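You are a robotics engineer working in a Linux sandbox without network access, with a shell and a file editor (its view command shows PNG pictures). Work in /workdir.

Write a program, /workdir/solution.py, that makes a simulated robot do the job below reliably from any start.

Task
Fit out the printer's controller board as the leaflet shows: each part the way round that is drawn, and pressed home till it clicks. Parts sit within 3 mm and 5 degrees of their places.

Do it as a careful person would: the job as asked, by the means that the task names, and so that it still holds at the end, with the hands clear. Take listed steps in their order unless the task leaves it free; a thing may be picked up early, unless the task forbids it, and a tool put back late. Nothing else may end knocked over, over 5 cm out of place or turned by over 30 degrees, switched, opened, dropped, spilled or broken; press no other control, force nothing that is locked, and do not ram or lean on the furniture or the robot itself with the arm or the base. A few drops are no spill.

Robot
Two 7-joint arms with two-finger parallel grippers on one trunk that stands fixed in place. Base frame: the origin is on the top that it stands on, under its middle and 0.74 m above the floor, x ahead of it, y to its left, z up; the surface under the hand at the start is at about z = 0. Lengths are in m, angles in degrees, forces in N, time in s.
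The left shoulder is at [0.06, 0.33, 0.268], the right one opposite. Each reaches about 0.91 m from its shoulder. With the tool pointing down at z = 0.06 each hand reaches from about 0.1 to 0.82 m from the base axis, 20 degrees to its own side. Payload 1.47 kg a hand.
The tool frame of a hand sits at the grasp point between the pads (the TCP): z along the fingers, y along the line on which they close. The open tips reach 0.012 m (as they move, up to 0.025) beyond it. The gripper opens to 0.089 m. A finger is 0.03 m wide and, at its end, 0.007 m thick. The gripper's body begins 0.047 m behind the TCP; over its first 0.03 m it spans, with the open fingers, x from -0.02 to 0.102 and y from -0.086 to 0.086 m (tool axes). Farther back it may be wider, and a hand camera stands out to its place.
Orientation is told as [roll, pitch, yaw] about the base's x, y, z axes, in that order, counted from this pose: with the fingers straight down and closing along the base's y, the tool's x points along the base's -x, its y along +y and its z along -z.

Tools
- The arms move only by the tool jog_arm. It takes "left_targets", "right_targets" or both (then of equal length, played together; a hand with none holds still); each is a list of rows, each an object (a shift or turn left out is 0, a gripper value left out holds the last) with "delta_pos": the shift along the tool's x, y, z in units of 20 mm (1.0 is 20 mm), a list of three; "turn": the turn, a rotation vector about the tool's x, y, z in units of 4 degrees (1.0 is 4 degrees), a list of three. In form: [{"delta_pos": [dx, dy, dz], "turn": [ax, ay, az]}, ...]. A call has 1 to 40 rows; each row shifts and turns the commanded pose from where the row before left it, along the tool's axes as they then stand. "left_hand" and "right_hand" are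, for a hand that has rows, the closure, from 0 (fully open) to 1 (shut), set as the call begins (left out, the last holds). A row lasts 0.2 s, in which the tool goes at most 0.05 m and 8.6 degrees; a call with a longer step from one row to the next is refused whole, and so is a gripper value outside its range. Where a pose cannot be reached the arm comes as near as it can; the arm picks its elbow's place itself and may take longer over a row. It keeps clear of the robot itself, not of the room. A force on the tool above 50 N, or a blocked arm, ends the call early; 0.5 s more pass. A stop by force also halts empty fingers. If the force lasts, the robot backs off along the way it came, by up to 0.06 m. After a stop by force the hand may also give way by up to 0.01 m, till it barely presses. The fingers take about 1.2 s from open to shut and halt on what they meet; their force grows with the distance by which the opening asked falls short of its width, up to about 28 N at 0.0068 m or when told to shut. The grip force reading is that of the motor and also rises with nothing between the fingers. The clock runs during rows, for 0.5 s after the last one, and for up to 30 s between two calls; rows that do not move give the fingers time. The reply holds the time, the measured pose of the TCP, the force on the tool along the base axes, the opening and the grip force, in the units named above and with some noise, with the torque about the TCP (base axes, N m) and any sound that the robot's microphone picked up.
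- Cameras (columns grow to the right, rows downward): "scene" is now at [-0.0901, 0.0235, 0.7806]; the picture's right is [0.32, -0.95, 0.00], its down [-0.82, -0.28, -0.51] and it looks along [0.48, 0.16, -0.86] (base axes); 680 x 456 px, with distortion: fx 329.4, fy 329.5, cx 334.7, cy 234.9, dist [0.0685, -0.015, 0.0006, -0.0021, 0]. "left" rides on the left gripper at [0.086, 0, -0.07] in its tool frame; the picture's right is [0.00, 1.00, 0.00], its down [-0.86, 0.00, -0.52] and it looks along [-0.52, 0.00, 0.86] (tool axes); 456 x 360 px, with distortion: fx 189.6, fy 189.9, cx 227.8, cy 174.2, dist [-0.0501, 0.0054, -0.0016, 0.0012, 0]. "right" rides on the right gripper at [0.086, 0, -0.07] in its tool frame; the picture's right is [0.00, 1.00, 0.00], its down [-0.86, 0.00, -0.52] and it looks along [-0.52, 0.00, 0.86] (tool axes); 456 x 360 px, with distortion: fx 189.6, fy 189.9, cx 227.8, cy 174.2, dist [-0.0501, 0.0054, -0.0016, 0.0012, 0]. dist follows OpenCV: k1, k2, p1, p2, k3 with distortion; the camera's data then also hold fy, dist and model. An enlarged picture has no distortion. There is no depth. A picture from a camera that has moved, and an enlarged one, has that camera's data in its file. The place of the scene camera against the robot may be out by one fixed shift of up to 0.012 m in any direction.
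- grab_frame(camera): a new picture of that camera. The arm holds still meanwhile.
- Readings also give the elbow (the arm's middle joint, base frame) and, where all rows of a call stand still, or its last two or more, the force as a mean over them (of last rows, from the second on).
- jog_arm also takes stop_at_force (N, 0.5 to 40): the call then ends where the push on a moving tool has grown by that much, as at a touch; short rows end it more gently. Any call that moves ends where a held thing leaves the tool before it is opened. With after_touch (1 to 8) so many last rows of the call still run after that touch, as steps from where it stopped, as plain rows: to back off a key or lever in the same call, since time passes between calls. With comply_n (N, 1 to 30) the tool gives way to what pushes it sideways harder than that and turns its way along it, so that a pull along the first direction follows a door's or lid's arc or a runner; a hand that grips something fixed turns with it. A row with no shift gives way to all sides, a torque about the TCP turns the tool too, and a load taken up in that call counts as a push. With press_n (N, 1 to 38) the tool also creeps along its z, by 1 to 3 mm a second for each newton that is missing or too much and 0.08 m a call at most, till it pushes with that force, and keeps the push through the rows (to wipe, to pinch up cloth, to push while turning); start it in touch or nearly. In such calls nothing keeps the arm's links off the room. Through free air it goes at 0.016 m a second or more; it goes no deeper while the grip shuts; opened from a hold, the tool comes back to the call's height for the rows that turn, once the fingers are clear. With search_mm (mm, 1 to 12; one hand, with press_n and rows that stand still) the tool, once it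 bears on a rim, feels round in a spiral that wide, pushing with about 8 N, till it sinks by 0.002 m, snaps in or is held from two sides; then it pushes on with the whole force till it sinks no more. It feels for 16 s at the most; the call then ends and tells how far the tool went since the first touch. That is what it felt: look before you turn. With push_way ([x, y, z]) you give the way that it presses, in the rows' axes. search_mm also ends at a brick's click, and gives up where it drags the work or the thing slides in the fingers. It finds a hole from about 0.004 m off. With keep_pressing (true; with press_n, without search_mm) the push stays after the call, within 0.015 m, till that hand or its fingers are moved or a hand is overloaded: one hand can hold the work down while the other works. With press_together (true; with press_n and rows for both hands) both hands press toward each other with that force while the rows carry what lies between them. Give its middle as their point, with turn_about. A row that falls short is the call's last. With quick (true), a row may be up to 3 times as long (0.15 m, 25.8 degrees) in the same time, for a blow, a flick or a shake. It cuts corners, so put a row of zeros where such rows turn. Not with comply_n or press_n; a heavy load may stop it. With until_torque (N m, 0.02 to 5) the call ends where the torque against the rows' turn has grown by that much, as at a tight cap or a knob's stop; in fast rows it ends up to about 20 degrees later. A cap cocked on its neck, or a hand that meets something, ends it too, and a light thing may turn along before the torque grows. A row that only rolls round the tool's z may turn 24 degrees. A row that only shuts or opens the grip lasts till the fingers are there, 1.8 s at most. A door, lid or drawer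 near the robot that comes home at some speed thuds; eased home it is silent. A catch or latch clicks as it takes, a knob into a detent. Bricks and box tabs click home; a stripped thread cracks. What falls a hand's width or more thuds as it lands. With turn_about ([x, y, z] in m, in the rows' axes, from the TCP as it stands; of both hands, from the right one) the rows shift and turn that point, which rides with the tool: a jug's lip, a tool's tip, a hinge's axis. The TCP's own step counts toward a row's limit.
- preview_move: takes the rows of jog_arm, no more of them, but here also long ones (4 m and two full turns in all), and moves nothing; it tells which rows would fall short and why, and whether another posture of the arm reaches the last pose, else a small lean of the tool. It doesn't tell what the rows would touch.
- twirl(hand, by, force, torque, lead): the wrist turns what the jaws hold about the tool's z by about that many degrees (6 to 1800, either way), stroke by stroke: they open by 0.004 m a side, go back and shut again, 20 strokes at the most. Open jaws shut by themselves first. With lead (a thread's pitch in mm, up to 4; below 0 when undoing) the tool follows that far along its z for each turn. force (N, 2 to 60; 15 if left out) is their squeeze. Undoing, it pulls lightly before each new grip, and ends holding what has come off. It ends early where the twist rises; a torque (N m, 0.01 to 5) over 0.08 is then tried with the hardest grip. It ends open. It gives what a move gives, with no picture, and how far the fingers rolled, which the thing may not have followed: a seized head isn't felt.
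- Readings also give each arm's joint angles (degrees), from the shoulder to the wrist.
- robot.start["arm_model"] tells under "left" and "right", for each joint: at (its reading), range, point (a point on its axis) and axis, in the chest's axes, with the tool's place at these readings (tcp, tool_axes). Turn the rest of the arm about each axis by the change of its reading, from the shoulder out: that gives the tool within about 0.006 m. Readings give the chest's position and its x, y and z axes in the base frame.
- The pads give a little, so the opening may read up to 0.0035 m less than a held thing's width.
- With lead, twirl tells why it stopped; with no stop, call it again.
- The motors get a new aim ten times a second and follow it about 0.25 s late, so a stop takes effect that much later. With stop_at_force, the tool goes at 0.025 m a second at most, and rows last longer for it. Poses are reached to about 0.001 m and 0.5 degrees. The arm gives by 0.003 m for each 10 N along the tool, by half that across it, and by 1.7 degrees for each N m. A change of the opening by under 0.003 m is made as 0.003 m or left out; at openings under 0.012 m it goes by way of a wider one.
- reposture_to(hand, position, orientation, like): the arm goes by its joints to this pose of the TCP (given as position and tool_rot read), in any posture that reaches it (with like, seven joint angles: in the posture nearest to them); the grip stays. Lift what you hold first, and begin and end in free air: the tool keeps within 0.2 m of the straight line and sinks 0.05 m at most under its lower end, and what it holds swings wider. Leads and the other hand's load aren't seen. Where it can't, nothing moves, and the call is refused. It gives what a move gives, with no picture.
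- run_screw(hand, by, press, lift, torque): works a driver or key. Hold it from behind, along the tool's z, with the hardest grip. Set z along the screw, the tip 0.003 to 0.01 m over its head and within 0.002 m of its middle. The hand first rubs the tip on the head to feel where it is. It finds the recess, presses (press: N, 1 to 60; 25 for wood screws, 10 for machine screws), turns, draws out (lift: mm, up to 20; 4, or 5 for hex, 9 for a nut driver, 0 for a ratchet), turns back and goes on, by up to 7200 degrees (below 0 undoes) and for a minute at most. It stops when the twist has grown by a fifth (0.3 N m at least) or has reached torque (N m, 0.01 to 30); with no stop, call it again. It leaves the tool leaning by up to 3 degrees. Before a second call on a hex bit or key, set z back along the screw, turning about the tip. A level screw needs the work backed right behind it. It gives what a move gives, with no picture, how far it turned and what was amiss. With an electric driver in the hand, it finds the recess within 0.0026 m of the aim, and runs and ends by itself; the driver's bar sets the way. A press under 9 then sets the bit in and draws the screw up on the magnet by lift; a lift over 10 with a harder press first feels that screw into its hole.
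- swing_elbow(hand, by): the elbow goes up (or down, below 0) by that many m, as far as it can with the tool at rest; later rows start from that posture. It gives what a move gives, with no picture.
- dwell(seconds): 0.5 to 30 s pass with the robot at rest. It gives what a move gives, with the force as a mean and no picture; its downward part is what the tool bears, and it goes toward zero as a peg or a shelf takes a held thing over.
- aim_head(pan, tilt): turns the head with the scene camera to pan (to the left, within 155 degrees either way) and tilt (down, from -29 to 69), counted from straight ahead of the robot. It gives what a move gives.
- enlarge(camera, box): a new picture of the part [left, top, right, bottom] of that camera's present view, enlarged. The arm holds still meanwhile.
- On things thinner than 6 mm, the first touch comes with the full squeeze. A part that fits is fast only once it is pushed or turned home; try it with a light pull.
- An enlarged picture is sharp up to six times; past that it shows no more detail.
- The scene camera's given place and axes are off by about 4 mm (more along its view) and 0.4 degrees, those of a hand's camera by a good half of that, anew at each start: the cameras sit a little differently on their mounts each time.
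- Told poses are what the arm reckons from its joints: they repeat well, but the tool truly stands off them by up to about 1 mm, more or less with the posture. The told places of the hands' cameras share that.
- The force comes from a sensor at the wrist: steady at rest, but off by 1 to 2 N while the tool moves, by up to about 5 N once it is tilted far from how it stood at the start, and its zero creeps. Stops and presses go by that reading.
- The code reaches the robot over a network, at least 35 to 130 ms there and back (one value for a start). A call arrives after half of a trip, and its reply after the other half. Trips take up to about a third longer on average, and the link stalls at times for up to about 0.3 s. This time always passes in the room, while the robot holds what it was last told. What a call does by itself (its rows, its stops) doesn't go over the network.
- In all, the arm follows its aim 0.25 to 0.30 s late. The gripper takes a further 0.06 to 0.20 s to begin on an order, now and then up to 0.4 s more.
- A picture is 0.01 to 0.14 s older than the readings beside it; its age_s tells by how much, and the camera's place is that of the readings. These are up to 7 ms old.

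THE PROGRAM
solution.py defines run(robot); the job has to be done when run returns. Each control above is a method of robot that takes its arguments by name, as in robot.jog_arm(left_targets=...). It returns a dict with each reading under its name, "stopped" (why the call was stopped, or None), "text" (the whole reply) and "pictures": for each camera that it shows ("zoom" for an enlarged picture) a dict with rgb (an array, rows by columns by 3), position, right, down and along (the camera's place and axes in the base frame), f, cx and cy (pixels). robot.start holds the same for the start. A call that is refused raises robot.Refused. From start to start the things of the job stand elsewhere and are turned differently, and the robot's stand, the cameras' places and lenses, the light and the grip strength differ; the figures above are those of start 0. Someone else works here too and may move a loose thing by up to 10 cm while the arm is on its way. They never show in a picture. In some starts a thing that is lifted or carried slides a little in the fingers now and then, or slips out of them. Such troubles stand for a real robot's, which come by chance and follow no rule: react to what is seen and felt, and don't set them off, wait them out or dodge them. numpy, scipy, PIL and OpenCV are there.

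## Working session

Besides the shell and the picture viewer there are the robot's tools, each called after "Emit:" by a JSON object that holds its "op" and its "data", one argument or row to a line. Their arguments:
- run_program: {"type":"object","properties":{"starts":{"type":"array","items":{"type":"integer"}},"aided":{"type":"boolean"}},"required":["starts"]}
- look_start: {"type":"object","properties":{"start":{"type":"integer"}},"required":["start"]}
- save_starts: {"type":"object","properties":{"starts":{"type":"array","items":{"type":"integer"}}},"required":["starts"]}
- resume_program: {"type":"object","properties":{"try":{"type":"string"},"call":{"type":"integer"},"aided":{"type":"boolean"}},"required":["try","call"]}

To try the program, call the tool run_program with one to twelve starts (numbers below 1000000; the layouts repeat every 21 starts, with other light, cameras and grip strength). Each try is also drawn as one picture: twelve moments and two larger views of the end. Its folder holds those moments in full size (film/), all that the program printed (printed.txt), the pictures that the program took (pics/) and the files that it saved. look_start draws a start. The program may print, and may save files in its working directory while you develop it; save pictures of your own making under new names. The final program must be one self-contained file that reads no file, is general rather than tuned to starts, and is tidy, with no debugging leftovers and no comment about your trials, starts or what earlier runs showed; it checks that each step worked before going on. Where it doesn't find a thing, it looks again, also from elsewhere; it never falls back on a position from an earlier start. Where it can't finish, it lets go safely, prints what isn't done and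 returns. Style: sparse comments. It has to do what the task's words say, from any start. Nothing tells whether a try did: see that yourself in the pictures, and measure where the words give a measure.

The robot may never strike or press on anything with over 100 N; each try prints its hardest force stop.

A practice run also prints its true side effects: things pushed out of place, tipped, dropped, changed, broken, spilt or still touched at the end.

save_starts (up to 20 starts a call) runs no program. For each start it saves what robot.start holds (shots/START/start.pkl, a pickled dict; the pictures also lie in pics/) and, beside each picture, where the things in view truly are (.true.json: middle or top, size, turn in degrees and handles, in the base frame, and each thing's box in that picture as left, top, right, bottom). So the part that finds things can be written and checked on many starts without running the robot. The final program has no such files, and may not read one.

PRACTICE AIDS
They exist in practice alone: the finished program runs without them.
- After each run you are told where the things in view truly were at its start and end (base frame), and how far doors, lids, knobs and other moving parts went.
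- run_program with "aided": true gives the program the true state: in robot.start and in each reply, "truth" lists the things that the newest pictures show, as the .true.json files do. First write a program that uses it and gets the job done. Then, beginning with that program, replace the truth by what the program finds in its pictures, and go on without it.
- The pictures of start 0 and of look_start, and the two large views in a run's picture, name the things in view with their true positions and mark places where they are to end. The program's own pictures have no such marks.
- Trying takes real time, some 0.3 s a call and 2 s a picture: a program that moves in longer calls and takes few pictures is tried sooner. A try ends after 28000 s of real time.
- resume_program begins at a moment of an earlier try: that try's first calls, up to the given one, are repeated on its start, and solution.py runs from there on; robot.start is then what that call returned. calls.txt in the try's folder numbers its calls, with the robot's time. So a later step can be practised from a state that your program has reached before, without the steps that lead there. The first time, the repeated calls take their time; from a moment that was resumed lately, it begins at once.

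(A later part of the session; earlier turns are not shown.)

```bash
cd /workdir && cat src/h_find.py src/j_look.py
```

```text
# ---------------------------------------------------------------- finding things

def missing(rig, kind):
    return kind.count - len(rig.all(kind))


def taken(rig, point, margin):
    """Whether a place on the table lies on or beside a known thing or the robot's feet."""
    if min(norm((point - foot)[:2]) for foot in (*SHOULDER.values(), np.zeros(3))) < 0.058 + margin:
        return True
    for thing in rig.things:
        for T, lo, hi in boxes_of(thing):
            local = apply(inv(T), point)
            if norm(local - np.clip(local, lo, hi)) < margin:
                return True
    return False


def losses(rig, thing):
    """How often such a thing has been expected at this place in vain."""
    return sum(other.kind is thing.kind and norm((other.middle - thing.middle)[:2]) < 0.015 for other in rig.phantoms)


def spot(rig, pic, at, radius, vague=False):
    """Takes note of the missing things that the picture shows within radius of a place."""
    for kind in (LEAFLET, BOARD, BRIDGE, HOLDER):
        if missing(rig, kind) and (vague or kind is not LEAFLET):
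            mark, T, _ = sweep(pic, kind, at, radius)
            note('sweep', kind.name, mark, T[:3, 3] * 1000 if T is not None else '')  #D
            if mark > 0.6:
                thing = Thing(kind, T, vague=vague)
                rig.things.append(thing)
                pic.blockers[thing] = kind.shape, T
                if kind is HOLDER and missing(rig, CARD):
                    rig.things.append(Thing(CARD, T @ CARD_SLOT, thing, vague=True))
    finds = []
    for kind in STEPS:
        if missing(rig, kind) and not kind.large:
            places = [p for p in hints(pic, kind, at, radius)[:150] if p[0] > -0.04 and not taken(rig, p + 0.008 * Z, 0.002)]
            finds += [(*locate(pic, kind, p, 0.012, kind.usual if vague else kind.rests), kind)
                      for p in places[:50 if kind is PILLAR else missing(rig, kind) + 7]]
    for mark, T, _, kind in sorted(finds, key=lambda find: -find[0]):
        thing = Thing(kind, T, vague=vague)
        if mark > 0.3: note('find', kind.name, mark, thing.middle * 1000, missing(rig, kind), taken(rig, thing.middle, 0.003), v=2)  #D
        mark -= 0.3 * losses(rig, thing)
        if mark > 0.5 and missing(rig, kind) and not taken(rig, thing.middle, 0.003) and (kind is not CARD or likeness(pic, kind, T) > 0.12):
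            thing.mark = mark  #D
            rig.things.append(thing)
    for thing in rig.things:
        thing.settle()


def bare_places(rig, pic):
    """Places amid the parts where the picture shows nothing but the table."""
    spots = grid(np.arange(0.1, 0.62, 0.015), np.arange(-0.4, 0.4, 0.015), [0])
    patch = disc_of_shifts(0.025, 0.005)
    spots = spots[pic.shows(spots) & pic.framed(spots, 60)]
    u, v = np.moveaxis(pic.project(spots[:, None] + patch), -1, 0).astype(int)
    tones = np.log(pic.rgb[v.clip(0, pic.size[1] - 1), u.clip(0, pic.size[0] - 1)] + 5.0)
    tone, even = np.median(tones, 1), np.ptp(tones, axis=1).max(1) < 0.3
    amid = np.min([norm(spots - thing.middle) for thing in rig.things if thing.kind is not LEAFLET], 0)
    table = np.median(tone[even & (amid < 0.1)], 0)
    return spots[even & (amid < 0.2) & (np.ptp(tone - table, axis=1) < 0.12) & (np.abs(tone - table).max(1) < 0.45)]


def work_places(rig):
    """Places on the table where a part might lie."""
    spots = grid(np.arange(0, 0.95, 0.04), np.arange(-0.9, 0.9, 0.04), [0])
    near = np.min([norm(spots - p * (1, 1, 0)) for p in rig.area], 0) < 0.18
    return np.array([p for p in spots[near] if not taken(rig, p + 0.005 * Z, 0.015)])


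def survey(rig, pan=10, tilt=56):
    """Looks the table over with the head's camera."""
    for arm in rig.arms:
        arm.park()
    rig.call('aim_head', pan=pan, tilt=tilt)
    pic = rig.overview('scene')
    keep('overview', pic)  #D
    spot(rig, pic, np.array([0.4, 0.05, 0]), 0.65, vague=True)
    if rig.all(BOARD):
        rig.extent = rig.area
        rig.bare, places = bare_places(rig, pic), work_places(rig)
        rig.unseen = places[~np.all([pic.shows(places + 0.015 * way, 10) for way in (X, Y, -X, -Y)], 0)]
    return pic


def vantage(rig, point, distance, yaws=np.arange(0, 360, 30)):
    """Brings a hand to where its camera faces the point from that distance; returns the arm, or None if neither can."""
    options = []
    for arm in rig.arms:
        space, outward = arm.space(), unit(np.cross(point - SHOULDER[arm.hand], Z))
        for lean, yaw in itertools.product((0, 25), yaws):
            R = Rotation.from_rotvec(lean * outward, degrees=True).as_matrix() @ rot(2, yaw) @ DOWN
            T = pose(R, point - R @ apply(arm.mount, distance * Z))
            steep = -(T @ arm.mount)[2, 2]
            qs = space.stance([T], arm.q, OPEN) if steep > 0.6 and space.hand_room(T, OPEN) > 0.03 else None
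            if qs is not None:
                options.append((effort(arm, qs[0]) - 3 * steep + rig.jitter(), arm, qs[0]))
    if not options:
        return None
    _, arm, q = min(options, key=lambda option: option[0])
    arm.travel(q)
    arm.grip(OPEN)
    return arm


def unblocked(rig, pic, kind):
    """The picture as a view of a fallen thing; a large one lies on top of the others."""
    return pic.of(*rig.things) if kind.large else pic


def suspects(rig, pic, kind, at):
    """Where a fallen thing may lie near a place, on the table or on a large thing; the likeliest first."""
    half, view = 0.15 if kind.large else 0.05, unblocked(rig, pic, kind)
    tiles = list(disc_of_shifts(0.3 - half, 2 * half) + at)
    for thing in rig.things:
        sides = [spaced(lo, hi, 1.4 * half) for lo, hi in zip(thing.shape.lo[:2], thing.shape.hi)]
        tiles += list(apply(thing.T, grid(*sides, LEDGES.get(thing.kind, ()))))
    finds = []
    for tile in (tile for tile in tiles if view.framed(tile, -half / view.pixel(tile))):
        for T in comb(view, kind, tile, half, 2):
            mark, T, seen = refine(view, kind.bulk.rough, T, doubt((3, 3, 0.5), (10, 10, 10)))
            finds.append((likeness(view, kind, T) + 0.1 * mark * seen, Thing(kind, T, level=tile[2])))
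    seen, chosen = [thing.middle for thing in rig.all(kind)], []
    for _, thing in sorted(finds, key=lambda find: -find[0]):
        if len(chosen) < 10 and thing.middle[0] > -0.08 and all(norm(np.cross(thing.middle - p, unit(p - view.eye))) > 0.011 for p in seen):
            seen.append(thing.middle)
            thing.T = tumble(view, kind.bulk, [thing.T])[0]
            far = norm((thing.middle - rig.last_seen.get(kind, at))[:2]) / 0.4
            chosen.append((likeness(view, kind, thing.T) / (1 + far ** 2), thing))
    chosen.sort(key=lambda find: -find[0] / (1 + losses(rig, find[1])))
    note('suspects', kind.name, *[(round(float(m), 2), (t.middle * 1000).astype(int).tolist()) for m, t in chosen[:4]])  #D
    return [thing for mark, thing in chosen if mark > 0.03]


def fallen(kind, T):
    """A thing that was measured at T, put flat on the table or the board if it nearly is."""
    thing = Thing(kind, max(T @ flat(0, 0, np.arange(360)), key=lambda T: T[2, 0]) if kind is PILLAR else T, level=None)
    ground = DECK * (thing.middle[2] > DECK and not kind.large)
    rest = thing.flattened(ground)
    if angle(rest, thing.T) < 7 and thing.middle[2] < apply(rest, kind.shape.middle)[2] + 0.004:
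        return Thing(kind, rest, level=ground)
    return Thing(kind, shifted(T, max(ground - apply(T, kind.shape.edges[:, :3])[:, 2].min(), 0) * Z * (ground == 0)), level=None)


def examine(rig, suspect):
    """Looks at a suspect from two sides; if it is a missing thing, takes note of how it lies."""
    kind, pics, yaws = suspect.kind, [], np.arange(0, 360, 30)
    rig.phantoms.append(suspect)
    for _ in range(2):
        arm = vantage(rig, suspect.middle, 0.19 + kind.shape.radius, yaws)
        if arm:
            pics.append(unblocked(rig, arm.look(suspect.middle, kind.shape.radius + 0.035), kind))
            yaws = heading(arm.T) + np.array([60, 90, 120, -60, -90, -120])
            keep('examine ' + kind.name, pics[-1], T0=suspect.T, level=suspect.level, truth=_D['truth'])  #D
    mark, T = gauge([pics[0], pics[-1]], kind, suspect.middle * (1, 1, 0) + suspect.level * Z) if pics else (0, suspect.T)
    thing = fallen(kind, T)
    gaps = clearance(rig.things, apply(thing.T, thing.shape.rough.faces[:, :3]))
    mark *= 1.5 if thing.lies_flat else 0.5 if gaps.min() > 0.005 else 1
    note('examine', kind.name, mark, thing.middle * 1000, 'up', thing.T[2, :3], 'level', thing.level, 'buried', np.mean(gaps < -MM), 'gap', gaps.min() * 1000, [(t['name'], t['centre'], t['tilt']) for t in _D['truth'] if norm(np.array(t['centre']) - thing.middle) < 0.02])  #D
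    show('examine %.2f' % mark, [(pic, kind.shape, T) for pic in pics])  #D
    if mark > (0.19 if rig.troubles < Absence.weight else 0.1) and np.mean(gaps < -MM) < 0.25:
        rig.things.append(thing)
        rig.phantoms.remove(suspect)


def search(rig, kind):
    """Looks for a missing thing with the hands' cameras: first where the view was blocked or it was lost, then all over."""
    count, lost = missing(rig, kind), kind in rig.last_seen
    for view in range(14):
        if not len(rig.unseen):
            survey(rig, *rig.rng.uniform((-10, 48), (30, 64)))
            if view or not len(rig.unseen):
                rig.unseen = work_places(rig)
        if missing(rig, kind) < count:
            return
        crowd = (norm(rig.unseen[:, None] - rig.unseen) < 0.15).sum(1)
        at = rig.unseen[np.argmax(crowd / (0.05 + norm(rig.unseen - rig.last_seen[kind])) if lost else crowd)]
        rig.unseen = rig.unseen[norm(rig.unseen - at) > 0.07]
        note('search', kind.name, at * 1000, len(rig.unseen))  #D
        arm = vantage(rig, at, 0.33)
        if not arm:
            continue
        pic = rig.overview(arm.hand)
        keep('search', pic, at=at, truth=_D['truth'])  #D
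        rig.unseen = rig.unseen[~pic.shows(rig.unseen, 20) | (norm(rig.unseen - at) > 0.25)]
        if lost or rig.troubles > 3:
            if pic.framed(rig.board.middle, 40):
                follow_up(rig, pic, rig.board, 0.02)
            for suspect in suspects(rig, pic, kind, at)[:3]:
                if missing(rig, kind) == count:
                    examine(rig, suspect)
        spot(rig, pic, at, 0.3)
    if missing(rig, kind) == count:
        raise Absence(f'no {kind.name} is to be seen')


# ---------------------------------------------------------------- close looks

def follow_up(rig, pic, thing, radius):
    """Finds a thing again near where it was; returns whether it is there."""
    kind, before, view = thing.kind, thing.middle, unblocked(rig, pic, thing.kind) if thing.astray else pic
    view = view.of(thing)
    enough, spread = 1.15 if kind is BOARD else 0.2 if thing.astray else 0.55, doubt((3, 3, 1), (0.3, 0.3, 5))
    finds = [refine(view, thing.shape, shake_in(pic, thing, 5), spread)]

    def poor(level):
        return max(mark / max(seen, 0.5) for mark, _, seen in finds) < level

    if thing.lies_flat and (thing.vague or not kind.large or poor(1.25 * enough)):
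        rest, at = kind.rest_like(thing.T), np.r_[before[:2], thing.level]
        rests = [rest] + [other for other in kind.usual if angle(other @ kind.alike, rest).min() > 1]
        finds.append(locate(view, kind, at, radius, rests, 3 if kind.large else 4))
        if kind is BOARD:
            finds += [refine(view, kind.shape, finds[1][1] @ pose(p=pitch * X), spread) for pitch in (-0.028, 0.028)]
        if poor(1.2) and not thing.vague and kind in STEPS:
            finds.append(locate(view, kind, at, radius, kind.rests))
    mark, T, seen = max(finds, key=lambda find: find[0])
    note('again', kind.name, [round(float(f[0]), 2) for f in finds], seen, diff(thing.T, T), v=2)  #D
    if mark < enough * max(seen, 0.5):
        keep('gone ' + kind.name, pic, T0=thing.T)  #D
        return False
    thing.T = min(T @ kind.alike, key=lambda T: angle(T, thing.T))
    if thing.vague and norm(thing.middle - before) < 0.03:
        skew = rig.skew
        rig.skews.append(skew + (thing.middle - before) * (1, 1, 0))
        for other in rig.things:
            if other.vague and not other.base and other is not thing:
                other.T = shifted(other.T, rig.skew - skew)
    thing.vague = False
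    thing.settle()
    pic.blockers.update({other: (other.shape, other.T) for other in rig.things if other in pic.blockers})
    return True


def look_around(arm, thing):
    """Brings the places of a thing on the table and of its neighbours up to date; returns the picture."""
    rig, thing = arm.rig, thing.base or thing
    if thing.astray and norm(thing.middle - rig.board.middle) < 0.13:
        find_board(arm, thing.middle)
    pic = arm.look(thing.middle, max(0.08, thing.shape.radius + 0.04))
    if not follow_up(rig, pic, thing, 0.03):
        raise rig.lose(thing, 'is not where it was')
    for other in rig.things:
        near = norm(other.middle - thing.middle) < 0.05 + other.shape.radius + thing.shape.radius
        if near and other.vague and not other.base and other.kind is not LEAFLET and rate(pic.of(other), other.shape, other.T)[1] > 0.4:
            follow_up(rig, pic, other, 0.02)
    return pic


def shake_in(pic, thing, by):
    """Shifts a thing across the view, by up to so many mm, to where it best matches the picture."""
    view = pic.of(thing).window(thing.middle, thing.shape.radius + by * MM, 0.4 * thing.shape.step)
    return slide(view, thing.shape, thing.T, disc_of_shifts(by * MM, 0.7 * MM) @ pic.T[:3, :3].T)[1]


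def sharpen(pics, thing, spread, slack=1.2):
    """Fits a thing's pose closely to the pictures; returns the share of its edges that were found in the last."""
    views = [(pic.of(thing).window(thing.middle, thing.shape.radius + 0.006, 0.14 * MM), thing.kind.detail) for pic in pics]
    prior = thing.flattened(thing.level) if thing.lies_flat and spread[2].any() else thing.T
    T = fit(views, thing.T, spread, slack * MM, prior)[0]
    T, found = fit(views, T, spread, 0.5 * MM, prior)
    note('fit', thing.kind.name, found, diff(pose(p=thing.middle), pose(T[:3, :3] @ thing.T[:3, :3].T, apply(T, thing.shape.middle))), v=2)  #D
    show('fit ' + thing.kind.name, [(pics[-1].of(thing), thing.shape, T)], pics[-1].ground(pics[-1].size / 2.0, thing.middle[2]) if thing.kind.large else None, min(thing.shape.radius * 1.3, pics[-1].size[1] / 2 * pics[-1].pixel(thing.middle)))  #D
    thing.T = T
    return found


def check_load(arm, pic=None):
    """Measures how the load sits in the fingers; returns whether it has slid or turned in them."""
    thing, R, before = arm.load, arm.T[:3, :3], arm.load.T
    shape = thing.kind.detail
    pic = pic or arm.look(thing.middle, shape.radius + 0.008)
    keep('held ' + thing.kind.name, pic, tool=arm.T, held=thing.own, q=arm.q)  #D
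    view = pic.of(thing).window(thing.middle, shape.radius + 0.012, 0.22 * shape.step)
    view.blank(thing.middle[2])

    def judge(guess, spread):
        T, found = fit([(view, shape)], fit([(view, shape)], guess, spread, 0.8 * shape.step)[0], spread, 0.4 * MM, guess)
        return rate(view, shape, T)[0] + found - 0.011 * angle(T, before), T

    pivot, shifts = arm.T @ pose(p=0.016 * Z), np.arange(-6, 9, 0.5)[:, None] * MM * R[:, 2]
    slides = [slide(view, shape, T, shifts) for T in pivot @ pose(rot(1, np.arange(-40, 41, 4.0))) @ inv(pivot) @ before]
    guesses = []
    for _, T in sorted(slides, key=lambda t: 0.01 * angle(t[1], before) - t[0]):
        if len(guesses) < 4 and all(angle(T, other) > 6 for other in guesses):
            guesses.append(T)
    slid = max((judge(T, doubt((1.5, 0.4, 2), (1, 4, 1), R)) for T in guesses), key=lambda t: t[0])
    stayed = judge(before, doubt((0.6, 0.4, 0.6), (1, 1.5, 1), R))
    note('held', thing.kind.name, 'stayed', stayed[0], 1.0, 'slid', slid[0], diff(arm.T @ pose(p=apply(thing.own, shape.middle)), pose(slid[1][:3, :3] @ thing.own[:3, :3].T, apply(slid[1], shape.middle))), v=2)  #D
    if slid[0] > stayed[0] + 0.15:
        thing.T = slid[1]
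    sharpen([pic], thing, doubt((0.6, 0.4, 0.5), (1.5, 3, 1.5), R))
    return gap(thing.T, before) > 1.5 * MM or angle(thing.T, before) > 4


def read_card(rig, card):
    """Looks at one face of the card in its holder, to tell on which side the label is."""
    arm = vantage(rig, card.middle, 0.2, heading(card.T) + np.array([90, 65, 115, -90, -65, -115]))
    if not arm:
        raise Trouble('the card can not be looked at')
    look_around(arm, card)
    pic = arm.look(card.middle, 0.035)
    keep('card', pic, T0=card.T)  #D
    view = pic.window(card.middle, 0.03, 0.4 * MM)
    sides = [refine(view, card.shape, slide(view, card.shape, T, disc_of_shifts(0.005, MM))[1], doubt((2, 1, 0.5), (3, 1, 1), T[:3, :3]))
             for T in spun(card.base.T @ CARD_SLOT, card.shape, (0, 180))]
    mark, card.T, _ = max(sides, key=lambda side: side[0])
    note('card', [round(s[0], 2) for s in sides], diff(card.base.T @ CARD_SLOT, card.T))  #D
    show('card', [(pic, card.shape, card.T)])  #D
    if mark < 0.3:
        raise rig.lose(card.base, 'does not show the card')
    card.vague = False


def find_board(arm, near):
    """Brings the board's pose up to date from over the given point; returns the picture."""
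    rig, board = arm.rig, arm.rig.board
    for reach, radius in ((0.11, 0.025), (0.4, 0.13)):
        pic = arm.look(near, reach)
        keep('board', pic, T0=board.T)  #D
        if follow_up(rig, pic, board, radius):
            sharpen([pic], board, doubt((3, 3, 0.7), (0.15, 0.15, 2)))
            return pic
    mark, T, _ = sweep(rig.overview('scene').of(board, *rig.on_board()), BOARD, board.middle * (1, 1, 0), 0.3)
    if mark > 0.5:
        board.T, board.vague = T, True
    raise Trouble('the board is not where it was')
```

```bash
cd /workdir && cat src/k_skills.py src/l_main.py
```

```text
# ---------------------------------------------------------------- handling

def depth(thing, grip):
    """How far a thing reaches in between the fingers."""
    inmost = apply(grip.held, corners(thing.shape.lo, thing.shape.hi))[:, 2].min()
    return min(tip_reach(grip.width) - inmost, 0.03)


def shut(arm, thing, grip):
    """Closes the fingers on a thing and makes sure that they have it; one that lay astray may be had anyhow."""
    arm.grip(grip.width - 0.0033 if thin(thing) else 0)
    note('shut', arm.hand, thing.kind.name, arm.width * 1000, 'for', grip.width * 1000, 'F', arm.reading('grip_force'), arm.force, diff(thing.T @ inv(grip.held), arm.T))  #D
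    anyhow, wider = thing.astray and not thing.kind.large, 0.002 + 0.002 * thing.kind.large
    if not arm.squeezes or not (arm.width > 1.2 * MM if anyhow else -min(0.004, grip.width / 2) < arm.width - grip.width < wider):
        raise Trouble(f'the fingers did not close on the {thing.kind.name}')
    thing.rebase(arm)
    thing.own[1, 3] += (apply(grip.held, thing.shape.middle) - apply(thing.own, thing.shape.middle))[1]
    arm.holds_at, thing.misses, thing.proven = arm.width, 0, True
    arm.rig.last_seen.pop(thing.kind, None)


def lift(arm):
    """Lifts the load, aslant if something overhangs it, and by feel if it may be caught."""
    thing, space = arm.load, arm.space()
    pts = apply(thing.own, thing.shape.rough.edges[:, :3])
    balls = np.vstack([hand_balls(arm.width), np.c_[pts, np.zeros(len(pts))]])
    ways = sorted(disc_of_shifts(0.6, 0.3) + Z, key=norm)
    way = next((way for way in ways if space.room(place(shifted(arm.T, spaced(0.012, 0.1, 0.007)[:, None] * way), balls)).min() > MM), Z)
    top = shifted(arm.T, 0.1 * way)
    if (thing.astray or norm(way) > 1) and arm.feel(shifted(arm.T, 0.04 * way), 0.004, 7):
        raise arm.rig.lose(thing, 'is caught')
    arm.toward(top, step=0.02)


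def pick(way, thing, first):
    """Takes up a loose thing; the hand is over it, and first is a picture from there."""
    arm, grip, kind = way.arm, way.grip, thing.kind
    over = backed(thing.T @ inv(grip.held), 0.105)
    if gap(arm.T, over) > 0.008:
        arm.go(over, tolerance=4, still=0)
    arm.go(backed(thing.T @ inv(grip.held), depth(thing, grip) + 0.008 + 0.006 * thing.astray), width=way.opening)
    pics = [first, arm.look(thing.middle, thing.shape.radius + 0.008)]
    keep('pick ' + thing.kind.name, pics[1], tool=arm.T, T0=thing.T, first=bare(first))  #D
    if thing.base:
        thing.T = shake_in(pics[1], thing, 2.5)
    lean = 0.7 if thing.lies_flat else 3
    found = sharpen(pics, thing, doubt((3, 3, 1.5 if thing.level is None else 0.6), (lean, lean, 5)))
    if found < (0.25 if thing.astray else 0.4):
        raise Trouble(f'the {kind.name} has moved')
    thing.proven |= found > 0.55
    target = thing.T @ inv(grip.held)
    touch = thing.lies_flat and lowest(target, grip.width) < thing.level + 0.0015
    if arm.feel(backed(target, 0.002 * touch), 0.004, 5):
        note('met', diff(target, arm.T), depth(thing, grip) * 1000)  #D
        if not thing.astray or gap(arm.T, target) > depth(thing, grip) - 0.002:
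            raise Trouble('the fingers met something')
        target, touch = backed(arm.T, 0.0005), False
    elif touch and arm.feel(shifted(target, -0.003 * Z), 0.0008, 3):
        ground = lowest(arm.T, arm.width) - thing.level
        note('touch', diff(target, arm.T), ground * 1000, arm.force, v=2)  #D
        if ground > 0.0025:
            raise Trouble('the fingers met something')
        target, thing.T = shifted(target, ground * Z), shifted(thing.T, ground * Z)
    if not thin(thing) and (touch or gap(arm.T, target) > 1.3 * MM):
        arm.go(target)
    shut(arm, thing, grip)
    lift(arm)
    check_load(arm)


def rake(way, thing):
    """Slides a thing into the open with a finger tip."""
    arm, rig = way.arm, way.arm.rig
    on_board, believed = thing.middle[2] > DECK, thing.middle
    anchor = rig.board if on_board else thing
    spot = apply(inv(anchor.T), believed)
    note('rake', thing.kind.name, thing.middle * 1000, arm.hand)  #D
    arm.travel(way.q)
    arm.grip(OPEN)
    look_around(arm, thing)
    if norm(thing.middle - believed) > 0.005:
        return
    _, over, start, end, out = shifted(way.path, (apply(anchor.T, spot) - believed) * (1, 1, 0))
    shift = (end - start)[:3, 3]
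    arm.go(over, tolerance=3, width=way.opening, still=4)
    arm.go(shifted(start, 0.018 * Z))
    touched = arm.feel(shifted(start, -0.004 * way.on_top * Z), 0.001, 3)
    note('on', touched, diff(start, arm.T), arm.force)  #D
    if way.on_top and touched:
        arm.move(shifted(arm.aim, shift), step=0.002, press_n=5, push_way=(-arm.T[2, :3]).tolist())
    elif not way.on_top:
        arm.feel(shifted(arm.aim, shift + 0.0006 * touched * Z), 0.002, 4)
    note('raked', diff(end, arm.T), arm.force)  #D
    thing.T = shifted(thing.T, (arm.T - start)[:3, 3] * (1, 1, 0))
    arm.toward(shifted(arm.T, (out[2, 3] - arm.T[2, 3]) * Z))
    if not (way.on_top and touched and thing.lies_flat) or on_board and overhang(rig.board, thing.middle) > -0.008:
        thing.proven = True
        raise rig.lose(thing, 'has been moved')


def fetch(rig, plan):
    """Has a close look at a loose part, and takes it up if the plan for it still holds."""
    kind = plan.kind
    if missing(rig, kind):
        search(rig, kind)
    loose = [thing for thing in rig.all(kind) if thing.base is not rig.board]
    for thing in loose:
        thing.settle()
        if thing.misses > (0 if thing.astray else 1):
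            raise rig.lose(thing.base or thing, 'has to be looked at anew')
    loose = [thing for thing in loose if thing.astray] or loose
    if kind is CARD and loose[0].base and loose[0].vague:
        read_card(rig, loose[0])
    thing, way = plan.pick(sorted(loose, key=lambda thing: (thing.misses, thing.vague, norm(thing.middle - rig.board.middle))))
    if not kind.large and not thing.base and (len(rig.tried) > 2 - thing.astray or not way and (thing.astray or rig.troubles > 1)):
        rig.tried.clear()
        rig.board.settle()
        raked = raking(rig, thing)
        if raked:
            return rake(raked, thing)
    if not way:
        raise Trouble(f'there is no way to take up a {kind.name}')
    note('way', kind.name, thing.middle * 1000, way.arm.hand, 'open', way.opening * 1000, way.grip.width * 1000, 'tilt', np.degrees(np.arccos(-(thing.T @ inv(way.grip.held))[2, 2].clip(-1, 1))))  #D
    arm, believed, vague = way.arm, thing.T, thing.vague
    arm.travel(way.q)
    first = look_around(arm, thing)
    path = np.array([backed(thing.T @ inv(way.grip.held), by) for by in (0.105, 0.05, 0)])
    way = reach(arm, thing, way.grip)
    if way and gap(arm.T, path[0]) < 0.04 and angle(arm.T, path[0]) < 20 and arm.space(thing).along(arm.q, path, way.opening) is not None:
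        thing.misses += 1
        rig.tried.append(path[-1])
        pick(way, thing, first)
        rig.tried.clear()
    elif gap(believed, thing.T) < 0.002 and angle(believed, thing.T) < 3:
        arm.barred.append(arm.q)
        raise Trouble(f'the {kind.name} can not be taken up from here')
    elif not vague and gap(believed, thing.T) > 0.008:
        thing.misses += 1


def hand_over(giver, q, way):
    """Passes the part to the other hand, which takes it by its top."""
    thing, taker, grip = giver.load, way.arm, way.grip
    giver.travel(q)
    if check_load(giver):
        return
    taker.travel(way.q)
    thing.misses += 1
    first = taker.look(thing.middle, thing.shape.radius + 0.012)
    keep('meet ' + thing.kind.name, first, tool=taker.T, T0=thing.T)  #D
    seen = Thing(thing.kind, shake_in(first, thing, 6), level=None)
    spread = doubt((1.5, 1.5, 1.5), (1.5, 1.5, 1.5))
    sharpen([first.of(thing)], seen, spread)
    taker.go(backed(seen.T @ inv(grip.held), depth(seen, grip) + 0.007), width=way.opening)
    pic = taker.look(seen.middle, seen.shape.radius + 0.008)
    keep('take ' + thing.kind.name, pic, tool=taker.T, T0=seen.T)  #D
    if sharpen([first.of(thing), pic.of(thing)], seen, spread) < 0.3:
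        raise Trouble(f'the {thing.kind.name} is not where the other hand should have it')
    note('meet', diff(thing.T, seen.T), v=2)  #D
    target = seen.T @ inv(grip.held)
    if taker.feel(target, 0.003, 4):
        raise Trouble('the hands met')
    if gap(taker.T, target) > 1.3 * MM:
        taker.go(target)
    thing.T = seen.T
    shut(taker, thing, grip)
    giver.grip(giver.width + 0.008)
    giver.back_off(0.09)
    check_load(taker)


def put_down(arm, plan, onward=True):
    """Lays the load on a free place on the table."""
    thing, kind = arm.load, arm.load.kind
    found = onward and plan.lay_by(arm, thing, arm.hold) or plan.lay_by(arm, thing, arm.hold, False)
    if not found:
        raise Trouble(f'there is no place to lay the {kind.name} down')
    rest, there, way = found
    note('lay', kind.name, there[:3, 3] * 1000, 'up', there[2, :3], 'tool', (there @ inv(thing.own))[2, 2])  #D
    tool = there @ inv(thing.own)
    arm.travel(way.q)
    check_load(arm)
    low = min(lowest(tool, arm.width), apply(tool @ thing.own, thing.shape.edges[:, :3])[:, 2].min())
    arm.go(shifted(tool, ((0.025 if thing.astray else 0.008) - low) * Z), tolerance=3)
    arm.feel(shifted(tool, (-0.006 - low) * Z), 0.001, 3)
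    thing.base, thing.own, thing.level, thing.misses = None, rest, 0.0, 0
    arm.grip(way.opening)
    arm.back_off(0.1)


# ---------------------------------------------------------------- fitting

def push(arm, forces, zero, sink, rocking=None):
    """Pushes straight down, harder step by step, till a click is heard or the tool has sunk so far; returns how far it sank.

    rocking is a frame about which the tool tips to and fro at each step, which frees a part that is wedged.
    """
    clicks, start = arm.rig.clicks, arm.T[2, 3]
    for force, rock in itertools.product(forces, range(1 + (rocking is not None))):
        stopped = arm.rock(rocking, 2) if rock else arm.bear(force, zero)
        note('rock' if rock else 'push', force, arm.force - zero, (arm.T[2, 3] - start) * 1000, arm.rig.clicks - clicks, v=2)  #D
        if stopped or arm.rig.clicks > clicks or start - arm.T[2, 3] > sink:
            break
    return start - arm.T[2, 3]


def lower(arm, by, zero):
    """Lowers the load by so much at most, giving way to the side, till it bears firmly or clicks."""
    clicks, floor = arm.rig.clicks, arm.T[2, 3] - by
    for _ in range(6):
        touched = arm.feel(shifted(arm.aim, (floor - arm.aim[2, 3]) * Z), 0.0008, 7)
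        note('lower', touched, (arm.T[2, 3] - floor) * 1000, arm.force - zero, v=2)  #D
        if not touched or arm.rig.clicks > clicks or push(arm, (9, 12), zero, 0.0015) < 0.0009 or arm.rig.clicks > clicks:
            return


def press_home(arm, thing):
    """Presses on a part that stands in its seat with the shut fingers; returns whether it clicked or is felt to be home."""
    kind, clicks = thing.kind, arm.rig.clicks
    top = 0.0075 if kind is BRIDGE else kind.shape.hi[2]
    turns = thing.T @ pose(rot(2, np.arange(0, 360, 90)) @ DOWN, (top + tip_reach(0)) * Z)
    home = turns[angle(turns, arm.T).argmin()]
    for attempt in range(3):
        arm.go(backed(home, kind.travel + 0.003))
        arm.grip(0)
        zero = arm.force
        touched = arm.feel(backed(home, -0.002), 0.0008, 3)
        proud = arm.T[2, 3] - home[2, 3]
        note('proud', kind.name, proud * 1000, touched, diff(home, arm.T))  #D
        if not touched or proud > kind.travel - 0.0005:
            return False
        if attempt:
            proud -= push(arm, (12, 20, 28, 36), zero, proud + 0.0015, shifted(thing.T, (top + proud) * Z))
        if arm.rig.clicks == clicks:
            proud -= push(arm, (15, 23, 30, 36, 41, 45, 48, 51)[3 * bool(attempt):], zero, proud + 0.0025)
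        note('pressed', kind.name, proud * 1000, arm.rig.clicks - clicks)  #D
        arm.relax()
        if arm.rig.clicks > clicks:
            return True
    return abs(proud) < 0.0012


class Fitting:
    """The fitting of the part that an arm holds into the seat at T."""

    def __init__(self, arm, T):
        self.arm, self.thing, self.kind, self.board = arm, arm.load, arm.load.kind, arm.rig.board
        self.seat = inv(self.board.T) @ T
        self.clicks, self.zero = arm.rig.clicks, None

    @property
    def rim(self):
        return self.board.T @ shifted(self.seat, self.kind.travel * Z)

    @property
    def height(self):
        """How far the part's foot is above the rim."""
        return (self.thing.T - self.rim)[2, 3]

    @property
    def clicked(self):
        return self.arm.rig.clicks > self.clicks

    def over(self, height, aside=np.zeros(3)):
        """The pose of the tool that holds the part so high over the rim, and so far aside in the board's axes."""
        return shifted(self.rim, self.board.T[:3, :3] @ (aside + height * Z)) @ inv(self.thing.own)

    def close_up(self):
        pic = self.arm.look(apply(self.rim, 0.01 * Z), self.kind.shape.radius + 0.018)
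        keep('seat ' + self.kind.name, pic, T0=self.board.T, tool=self.arm.T, held=self.thing.own, seat=self.seat)  #D
        return pic

    def fit_board(self, pics, spread):
        pics[-1].blockers[self.thing] = self.thing.shape, self.thing.T
        if sharpen(pics, self.board, spread) < 0.35 and not self.kind.large:
            raise Trouble('the board is not where it was')

    def land(self, wide):
        """Sets the foot on the rim, beside the seat: that gives the depth, which one camera can't tell closely.

        Returns False if the part has moved in the fingers.
        """
        arm, thing, beside = self.arm, self.thing, self.kind.beside
        leeway = 0.004 * (thing.misses > 1)
        arm.go(self.over(0.009 + leeway, beside), still=2)
        self.zero, close = arm.force, self.close_up()
        if check_load(arm, close):
            return False
        self.fit_board([wide, close], doubt((1, 1, 0.7), (0.15, 0.15, 0.5)))
        arm.go(self.over(0.007 + leeway, beside))
        if not arm.feel(self.over(-0.004 - leeway, beside), 0.0006, 2.5) or self.height > 0.0055 + leeway:
            raise Trouble(f'the {self.kind.name} does not land on the rim of its seat')
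        note('rim', self.kind.name, arm.hand, self.height * 1000)  #D
        sight = thing.middle - close.eye
        shifts = -self.height * np.linspace(sight / sight[2], Z, 9)
        if abs(self.height) > 1.3 * MM:
            view = self.close_up().of(thing).window(thing.middle, thing.shape.radius + 0.008, 0.22 * thing.shape.step)
            note('rim shift', (slide(view, self.kind.detail, thing.T, shifts)[1] - thing.T)[:3, 3] * 1000, 'sight', shifts[0] * 1000)  #D
            thing.T = slide(view, self.kind.detail, thing.T, shifts)[1]
        else:
            thing.T = shifted(thing.T, shifts[0])
        return True

    def enter(self, nudge):
        """Lines the part up with its seat and pushes it in as far as the fingers' hold allows; returns whether it stands."""
        arm, thing, kind = self.arm, self.thing, self.kind
        close = self.close_up()
        sharpen([close], thing, doubt((1, 0.5, 0.05), (1, 2, 1), arm.T[:3, :3]))
        self.fit_board([close], doubt((1, 1, 0), (0, 0, 0.15)))
        aside = nudge * unit((inv(self.board.T) @ arm.T)[:3, 0] * (1, 1, 0))
        arm.jog([shifted(arm.aim, (0.002 - self.height) * Z), self.over(0.002, aside)])
        note('aim', diff(self.over(0.002, aside), arm.T), v=2)  #D
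        lower(arm, kind.travel + 0.004, self.zero)
        note('lowered', kind.name, self.height * 1000, 'of', kind.travel * 1000, diff(self.over(self.height), arm.T), arm.force - self.zero, arm.rig.clicks - self.clicks)  #D
        bite = max(0.6 * MM, kind.travel - 0.008)
        for _ in range(3):
            if not self.clicked and kind is not PILLAR and self.height < -bite:
                if self.height > -3 * MM:
                    push(arm, (15, 18, 21, 24), self.zero, self.height + 3.3 * MM, self.rim)
                else:
                    push(arm, (17,), self.zero, 1)
            arm.relax()
            if self.clicked:
                return True
            check_load(arm)
            note('in', kind.name, self.height * 1000, diff(self.board.T @ self.seat, thing.T))  #D
            if not -2.5 * MM < self.height < -bite:
                break
        enough = kind.travel - 3 * MM if kind is PILLAR else max(bite, 1.7 * MM)
        return enough < -self.height < kind.travel + 3 * MM and thing.T[2, 2] > (0.9995 if kind.large else 0.99)

    def let_go(self):
        """Leaves the part in its seat, and presses it home unless it has clicked or needs no pressing."""
        arm, thing = self.arm, self.thing
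        inmost, standing = depth(thing, arm.hold), thing.T
        thing.base, thing.own = self.board, self.seat
        try:
            arm.grip(arm.width + 0.005)
            if not self.clicked and self.kind is not PILLAR:
                arm.back_off(inmost + 0.005)
                if not press_home(arm, thing):
                    raise Trouble(f'the {self.kind.name} does not click home')
        except Trouble:
            thing.base, thing.own, thing.level, thing.misses = None, standing, None, 0
            raise
        finally:
            arm.back_off(0.08)


def peek(arm):
    """Shifts a wide load across the board, so that the hand's camera sees past it."""
    for by in (0.07, -0.12):
        path = shifted(arm.T, np.linspace(0, by, 4)[:, None] * arm.rig.board.T[:3, 1])
        space = arm.space(other=arm.other.q)
        if space.room(place(path, arm.balls())).min() > 0.01 and space.along(arm.q, path, arm.width) is not None:
            return arm.toward(path[-1])


def insert(arm, T, q):
    """Sets the load into its seat, which is at T, and presses it home."""
    fitting, thing, kind = Fitting(arm, T), arm.load, arm.load.kind
    arm.travel(q)
    above, slid = arm.T, check_load(arm)
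    if kind.large:
        peek(arm)
    wide = find_board(arm, arm.rig.board.middle if kind.large else T[:3, 3])
    if slid or gap(above, fitting.over(0.07)) > 0.025 or angle(above, fitting.over(0)) > 10:
        return
    if kind.large:
        arm.toward(above, still=0)
    thing.misses += 1
    if not fitting.land(wide):
        return arm.back_off(0.062)
    nudge = 1.6 * MM if thing.misses == 2 else 0.9 * MM
    if not any(fitting.enter(side * nudge) for side in (0, 1, -1)):
        arm.toward(shifted(arm.T, (0.005 - min(fitting.height, 0)) * Z), step=0.004)
        raise Trouble(f'the {kind.name} does not go in')
    fitting.let_go()
    show('fitted', [(arm.look(thing.middle, kind.shape.radius + 0.01).of(thing), thing.shape, thing.T)])  #D
    note('FITTED', kind.name, [(t['name'], t['centre'], t['yaw'], t['tilt']) for t in _D['truth'] if norm(np.array(t['centre']) - thing.middle) < 0.012], thing.middle * 1000, heading(thing.T))  #D


# ---------------------------------------------------------------- the job

def get_ready(rig):
    """Lifts the hands, calibrates their cameras and finds the things."""
    rows = {f'{arm.hand}_targets': [{'delta_pos': [0, 0, (arm.T[2, 3] - 0.4) / 0.08]}] * 4 for arm in rig.arms}
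    rig.call('jog_arm', **rows)
    for arm in rig.arms:
        arm.aim = arm.T
        arm.calibrate()
    for view in ((10, 56), (30, 50), (-15, 50)):
        if missing(rig, BOARD) or missing(rig, LEAFLET):
            survey(rig, *view)
    if missing(rig, BOARD):
        raise Trouble('the board is not to be seen')


def withdraw(rig):
    """Takes the hands out of close quarters after something went wrong."""
    for arm in sorted((arm for arm in rig.arms if arm.T[2, 3] < 0.5), key=lambda arm: bool(arm.load)):
        try:
            if not arm.load and arm.width > MM and arm.squeezes:
                arm.grip(arm.width + 0.008)
            hand, mate = (place(one.T, one.balls()) for one in (arm, arm.other))
            room = min(apart(hand, mate), arm.space().room(hand) - 0.02)
            if room < 0.02 or room < 0.08 and arm.space().hand_room(backed(arm.T, 0.08), arm.width) > room + 0.02:
                arm.back_off(0.08)
        except Trouble as trouble:
            note('while withdrawing', trouble)  #D
            continue


def advance(rig, plan):
    """Takes the next step toward having a part on the plan's seat."""
    arm = next((arm for arm in rig.arms if arm.load), None)
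    if not arm:
        return fetch(rig, plan)
    if arm.load.misses < 3 and (plan.kind.large or not arm.load.astray):
        ways = list(seatings(arm, plan.kind, plan.seat, arm.hold))
        if ways:
            return insert(arm, *min(ways, key=lambda way: effort(arm, way[1]) + rig.jitter()))
        ways = list(itertools.islice(meeting(arm, arm.load, arm.hold, plan.takes(arm.other)), 10))
        if ways:
            return hand_over(arm, *min(ways, key=lambda way: effort(arm, way[0]) + effort(arm.other, way[1].q) + 2 * way[1].grip.cost))
    return put_down(arm, plan)


def fitted(rig, kind):
    return sum(thing.kind is kind for thing in rig.on_board())


def fill(rig, kind, seat):
    """Gets one more part of this kind home, on that seat."""
    count = fitted(rig, kind)
    rig.count_troubles(0)
    note('==', kind.name, count, 'real', int(time.time() - _D['t0']))  #D
    for _ in range(50):
        try:
            advance(rig, Plan(rig, kind, seat))
        except Trouble as trouble:
            note('TROUBLE', trouble)  #D
            rig.count_troubles(rig.troubles + trouble.weight)
            withdraw(rig)
            if rig.troubles > 16:
                raise trouble
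        if fitted(rig, kind) > count:
            return
    raise Trouble(f'no {kind.name} could be fitted')


def finish(rig):
    """Lays down whatever is still held, and takes the hands away."""
    for arm in sorted(rig.arms, key=lambda arm: not arm.load):
        for _ in range(3):
            try:
                if arm.load:
                    put_down(arm, Plan(rig, arm.load.kind, None), onward=False)
                arm.park()
                break
            except Trouble:
                withdraw(rig)


def run(robot):
    rig = Rig(robot)
    try:
        get_ready(rig)
        for kind in STEPS:
            for seat in kind.seats:
                fill(rig, kind, seat)
    except Trouble as trouble:
        print(f'Stopped: {trouble}.')
    finish(rig)
    left = [f'{kind.count - fitted(rig, kind)} {kind.name}' for kind in STEPS if fitted(rig, kind) < kind.count]
    print(f'Not fitted: {", ".join(left)}.' if left else 'All parts are fitted.')
```

```bash
cd /workdir && cat src/f_space.py
```

```text
# ---------------------------------------------------------------- clearance

# Balls (x, y, z, radius) that cover each link of the left arm, in the link's axes; the right arm is its mirror image.
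LINKS = {1: [(0, 0, 0, 58), (0, -60, 0, 62), (0, -50, 65, 60), (0, -15, 135, 58)],
         2: [(0, 0, 195, 52), (25, 0, 250, 54), (52, 0, 293, 52)],
         3: [(0, 45, 0, 50), (0, 88, 0, 50), (-35, 90, 50, 50), (-70, 72, 100, 52), (-77, 20, 122, 54)],
         4: [(0, 0, -160, 46), (0, 25, -105, 50), (0, 52, -50, 44), (0, 50, 0, 46)],
         5: [(0, 0, 0, 46), (-40, 0, 0, 48), (-76, 0, 0, 48), (-76, 0, 50, 46)]}
BODY = [(0, 0, -150, 48), *[(2, y, z, 36) for y in (-22, 22) for z in (-118, -90)],
        *[(4, y, -66, 28) for y in (-28, 0, 28)], *[(-44, -5, z, 22) for z in (-90, -112)],
        (94, 0, -81, 27), (66, 0, -102, 15), (45, 0, -122, 15)]
COLUMN = [(0, 0, z, r) for z, r in ((-255, 66), (-215, 60), (-170, 58), (-120, 58), (-65, 60))]
FOOT = [(*spot, z, 21) for spot in 33 * rot(2, np.arange(0, 360, 30))[:, :2, 0] for z in (14, 36)]
MAST = [(x, 0, 88, 40) for x in (44, 10, -25, -60, -95)] + [(10 - z / 6, 0, z, 45) for z in range(150, 800, 55)]
PARK, PARK_ASIDE = np.array([[turn, -12, 0, 40, 0, 150, 0.0] for turn in (20, -70)])


def hand_balls(width):
    """Balls that cover the hand: the small ones are its fingers."""
    tip, half = tip_reach(width) / MM, width / MM / 2
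    side = [(x, half + 3.4, tip - z, 3.6) for x in np.linspace(-12.4, 12.4, 6) for z in (3.5, 8.5)]
    side += [(x, half + 3.4, tip - z, 3.8) for x in (-12.4, 12.4) for z in (14, 20, 26, 32)]
    side += [(x, half + y, tip - 1.2, 1.2) for x in (-14.3, 14.3) for y in (1.2, 5.6)]
    side += [(x, half + 7.5, tip - z, 7) for x in (-4, 4) for z in (15.5, 24, 32)]
    side += [(x, y, z, 12) for x in (-6, 6) for y, z in ((half + 11, tip - 44), (half + 27, tip - 53), (half + 41, tip - 64))]
    side = np.array(side)
    return np.vstack([BODY, side, side * (1, -1, 1, 1)]) * MM


def place(T, balls):
    at = apply(T, balls[:, :3])
    return np.concatenate([at, np.broadcast_to(balls[:, 3:], at.shape[:-1] + (1,))], -1)


def arm_balls(hand, q):
    F, mirror = frames(hand, q), np.array([1, -SIGN[hand][0], 1, 1]) * MM
    return np.concatenate([place(F[i], balls * mirror) for i, balls in LINKS.items()], -2)


def column_balls(hand):
    return place(pose(p=SHOULDER[hand]), np.array(COLUMN) * MM)


def load_balls(shape):
    half = (shape.hi - shape.lo) / 2
    if shape.radius < 0.05:
        return np.array([[*shape.middle, shape.radius]])
    spots = grid(spaced(-half[0], half[0], 0.02), spaced(-half[1], half[1], 0.02), [0]) + shape.middle
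    return np.c_[spots, np.full(len(spots), 0.016)]


def boxes_of(thing):
    """The boxes (pose, low corner, high corner) that an arm must stay out of."""
    shape, T = thing.shape, thing.T
    if thing.kind is LEAFLET:
        return [(T, (-0.22, 0, -0.3), (0.22, 0.305, 0.006)), (T @ inv(LEAFLET.usual[0]), (-0.26, 0.16, 0), (0.26, 0.6, 0.32))]
    if thing.kind.large:
        boxes = shape.bounds[np.ptp(shape.bounds, axis=1).min(1) > MM]
        # The finger tips may come down to the board's face.
        boxes[np.abs(boxes[:, 1, 2] - DECK) < 0.003, :, 2] = DECK - 0.003, DECK - 0.0015
        return [(T, lo, hi) for lo, hi in boxes]
    return [(T, shape.lo, shape.hi)]


def clearance(things, pts):
    """About how far points are from the table and the solids of these things; below zero inside them."""
    gaps = pts[..., 2]
    for thing in things:
        if norm(pts - thing.middle).min() < thing.shape.radius + 0.01:
            local = apply(inv(thing.T), pts)[..., None, :]
            gaps = np.minimum(gaps, np.maximum(thing.shape.bounds[:, 0] - local, local - thing.shape.bounds[:, 1]).max(-1).min(-1))
    return gaps


def apart(a, b):
    """The least gap between two sets of balls."""
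    d = norm(a[..., :, None, :3] - b[..., None, :, :3]) - a[..., :, None, 3] - b[..., None, :, 3]
    return d.min((-1, -2))


class Space:
    """What one arm has to keep clear of: the table, the things, the robot, and all beyond the known work area."""

    def __init__(self, hand, things, balls, area, barred=()):
        self.hand, self.column, self.barred = hand, column_balls(hand), barred
        self.balls = np.vstack([np.array(FOOT + MAST) * MM, balls])
        boxes = [b for thing in things for b in boxes_of(thing)] or [(np.eye(4), -Z, -Z)]
        self.boxes = inv(np.array([T @ pose(p=np.add(lo, hi) / 2) for T, lo, hi in boxes]))
        self.half = np.array([np.subtract(hi, lo) / 2 for _, lo, hi in boxes])
        self.sides = rot(2, np.arange(0, 360, 15.0))[:, :, 0]
        self.hull = (np.array(area) @ self.sides.T).max(0)

    def inside(self, p):
        return (self.hull - p @ self.sides.T).min(-1)

    def room(self, balls, table=True):
        """How much room the balls have, up to about 0.1 m; without table, the small ones may touch that."""
        p, r = balls[..., :3], balls[..., 3]
        spots = p.reshape(-1, 3)
        mid, reach = (spots.min(0) + spots.max(0)) / 2, norm(np.ptp(spots, axis=0)) / 2 + r.max() + 0.1
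        d = np.minimum(self.inside(p) + 0.24, np.where(table | (r > 0.01), p[..., 2], 1.0))
        near = norm(np.maximum(np.abs(self.boxes[:, :3, :3] @ mid + self.boxes[:, :3, 3]) - self.half, 0)) < reach
        if near.any():
            local = (p @ self.boxes[near, :3, :3].reshape(-1, 3).T).reshape(*r.shape, -1, 3) + self.boxes[near, :3, 3]
            d = np.minimum(d, norm(np.maximum(np.abs(local) - self.half[near], 0)).min(-1))
        near = self.balls[norm(self.balls[:, :3] - mid) - self.balls[:, 3] < reach]
        return np.minimum((d - r).min(-1), apart(balls, near) if len(near) else 1.0)

    def hand_room(self, T, width, table=True):
        balls, wide = hand_balls(width), hand_balls(max(width, 0.07))
        bulky = balls[:, 3:] > 0.01
        # The robot keeps a hand off the arms' columns as if it were wide open.
        balls, wide = (place(T, some + bulky * (0, 0, 0, 4 * MM)) for some in (balls, np.where(bulky, wide, balls)))
        return np.minimum(self.room(balls, table), apart(wide, np.vstack([column_balls(hand) for hand in HANDS])) - 5 * MM)

    def arm_room(self, q, extra):
        """The room of the links, and of the hand (extra: its balls) against its own arm."""
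        links, hand = arm_balls(self.hand, q), place(forward(self.hand, q), extra)
        own = np.minimum(apart(links[..., 12:, :], self.column), apart(links[..., 14:, :], links[..., :4, :]))
        return np.min([self.room(links) - 0.015, own - 0.01, apart(hand, links[..., :13, :]) - 0.01], 0)

    def stance(self, path, near, width):
        """The easiest clear postures along tool poses, leaning to those near a given one; None if there are none."""
        qs = postures(self.hand, path[0], margin=9)
        for q in self.barred:
            qs = qs[np.abs(qs - q).max(1) > 30]
        if not len(qs):
            return None
        qs = qs[np.argsort(strain(self.hand, qs) + norm(qs - near) / 250)]
        body = hand_balls(width)[:len(BODY)]
        for some in np.array_split(qs, len(qs) // 24 + 1):
            for q in some[self.arm_room(some, body) > 0.004][::4]:
                along = self.along(q, path, width)
                if along is not None:
                    return along
        return None

    def along(self, q, path, width):
        """The postures along tool poses from a given one, if they are clear; else None."""
        qs = follow(self.hand, q, path)
        return qs if qs is not None and self.arm_room(qs, hand_balls(width)[:len(BODY)]).min() > 0 else None

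    def route(self, start, goal, balls, rng, shunned=(), margin=0.03, low=False):
        """Postures to pass, in straight joint moves, on a clear way from one to the other; None if none is found.

        It keeps away from the middles of the shunned moves. A low way keeps the tool near the table and over the work area.
        """
        tools = forward(self.hand, np.array([start, goal]))[:, :3, 3]
        ceiling, border = tools[:, 2].max() + 0.15, min(self.inside(tools).min(), 0) - 0.07

        def room(q):
            T = forward(self.hand, q)
            hand, tool = place(T, balls), T[..., :3, 3]
            high = (hand[..., 2] - hand[..., 3]).min(-1) - 0.05
            if low:
                high = np.min([high, ceiling - tool[..., 2], self.inside(tool) - border], 0)
            for a, b in shunned:
                high = np.where(norm(q - (a + b) / 2) < 0.35 * norm(b - a), -1, high)
            return np.min([self.arm_room(q, balls) + 0.02, self.room(hand), apart(hand, self.column), high], 0)

        def free(a, b):
            f = np.linspace(0, 1, int(np.abs(b - a).max() / 3) + 2)[:, None]
            qs = a + f * (b - a)
            need = np.minimum(margin, np.min([ends[i] + np.abs(qs - q).max(1) / 3000 for i, q in enumerate((start, goal))], 0))
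            return all((room(qs[i::4]) > need[i::4]).all() for i in range(min(4, len(qs))))

        ends = np.minimum(room(np.array([start, goal])), margin) - 0.004
        if free(start, goal):
            return [goal]
        mix = rng.random((600 if low else 300, 2)) ** (1, 5 if low else 1.5)
        vias = start + mix[:, :1] * (goal - start)
        vias[:, [1, 3, 5]] += mix[:, 1:] * (PARK - vias)[:, [1, 3, 5]]
        vias = np.clip(vias + rng.normal(0, 40, vias.shape) * rng.random((len(vias), 1)), LOW + 12, HIGH - 12)
        vias = vias[np.argsort(norm(vias - start) + norm(vias - goal))]
        vias = vias[room(vias) > margin + 0.01]
        for via in vias[:50]:
            if free(start, via) and free(via, goal):
                return [via, goal]
        trees = [[start]], [[goal]]
        for i in range((150 if low else 500) if len(vias) else 0):
            aim = vias[rng.integers(len(vias))] + rng.normal(0, 25, 7)
            path = min(trees[i % 2], key=lambda path: norm(path[-1] - aim))
            via = np.clip(path[-1] + unit(aim - path[-1]) * rng.uniform(8, 50), LOW + 10, HIGH - 10)
            if free(path[-1], via):
                trees[i % 2].append(path + [via])
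                rest = min(trees[1 - i % 2], key=lambda path: norm(path[-1] - via))
                if free(via, rest[-1]):
                    stops, way = (path + [via] + rest[::-1])[::1 - 2 * (i % 2)], []
                    while len(stops) > 1:
                        stops = stops[next((j for j in range(len(stops) - 1, 1, -1) if free(stops[0], stops[j])), 1):]
                        way.append(stops[0])
                    return way
        return None


def legs(hand, start, goal):
    """Stops along a straight move of the joints, between which the tool stays near a straight line."""
    for count in range(1, 9):
        stops = np.linspace(start, goal, count + 1)
        paths = forward(hand, np.linspace(stops[:-1], stops[1:], 9))[..., :3, 3]
        sag = (np.minimum(paths[0], paths[-1]) - paths)[..., 2].max()
        if norm(paths - np.linspace(paths[0], paths[-1], 9)).max() < 0.12 and sag < 0.03:
            break
    return stops[1:]


def strain(hand, q):
    """How awkward postures are: near the joints' stops, with a low or swung elbow, a wrist bent back, or nearly singular."""
    F = frames(hand, q)
    ease = np.linalg.svd(jacobian(hand, F) / np.repeat([0.3, 1], 3)[:, None], compute_uv=False)[..., -1]
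    stops = (((2 * q - LOW - HIGH) / (HIGH - LOW)) ** 8).sum(-1)
    wrist = ramp(q[..., 5], 25, -5) + ramp(np.abs(q[..., 4]), 90, 140) + ramp(q[..., 3], 45, 30)
    return 2 * stops + 0.15 / (ease + 0.02) + 6 * (0.57 - F[3][..., 2, 3]) + (q[..., 2] / 100) ** 2 + 1.5 * wrist
```

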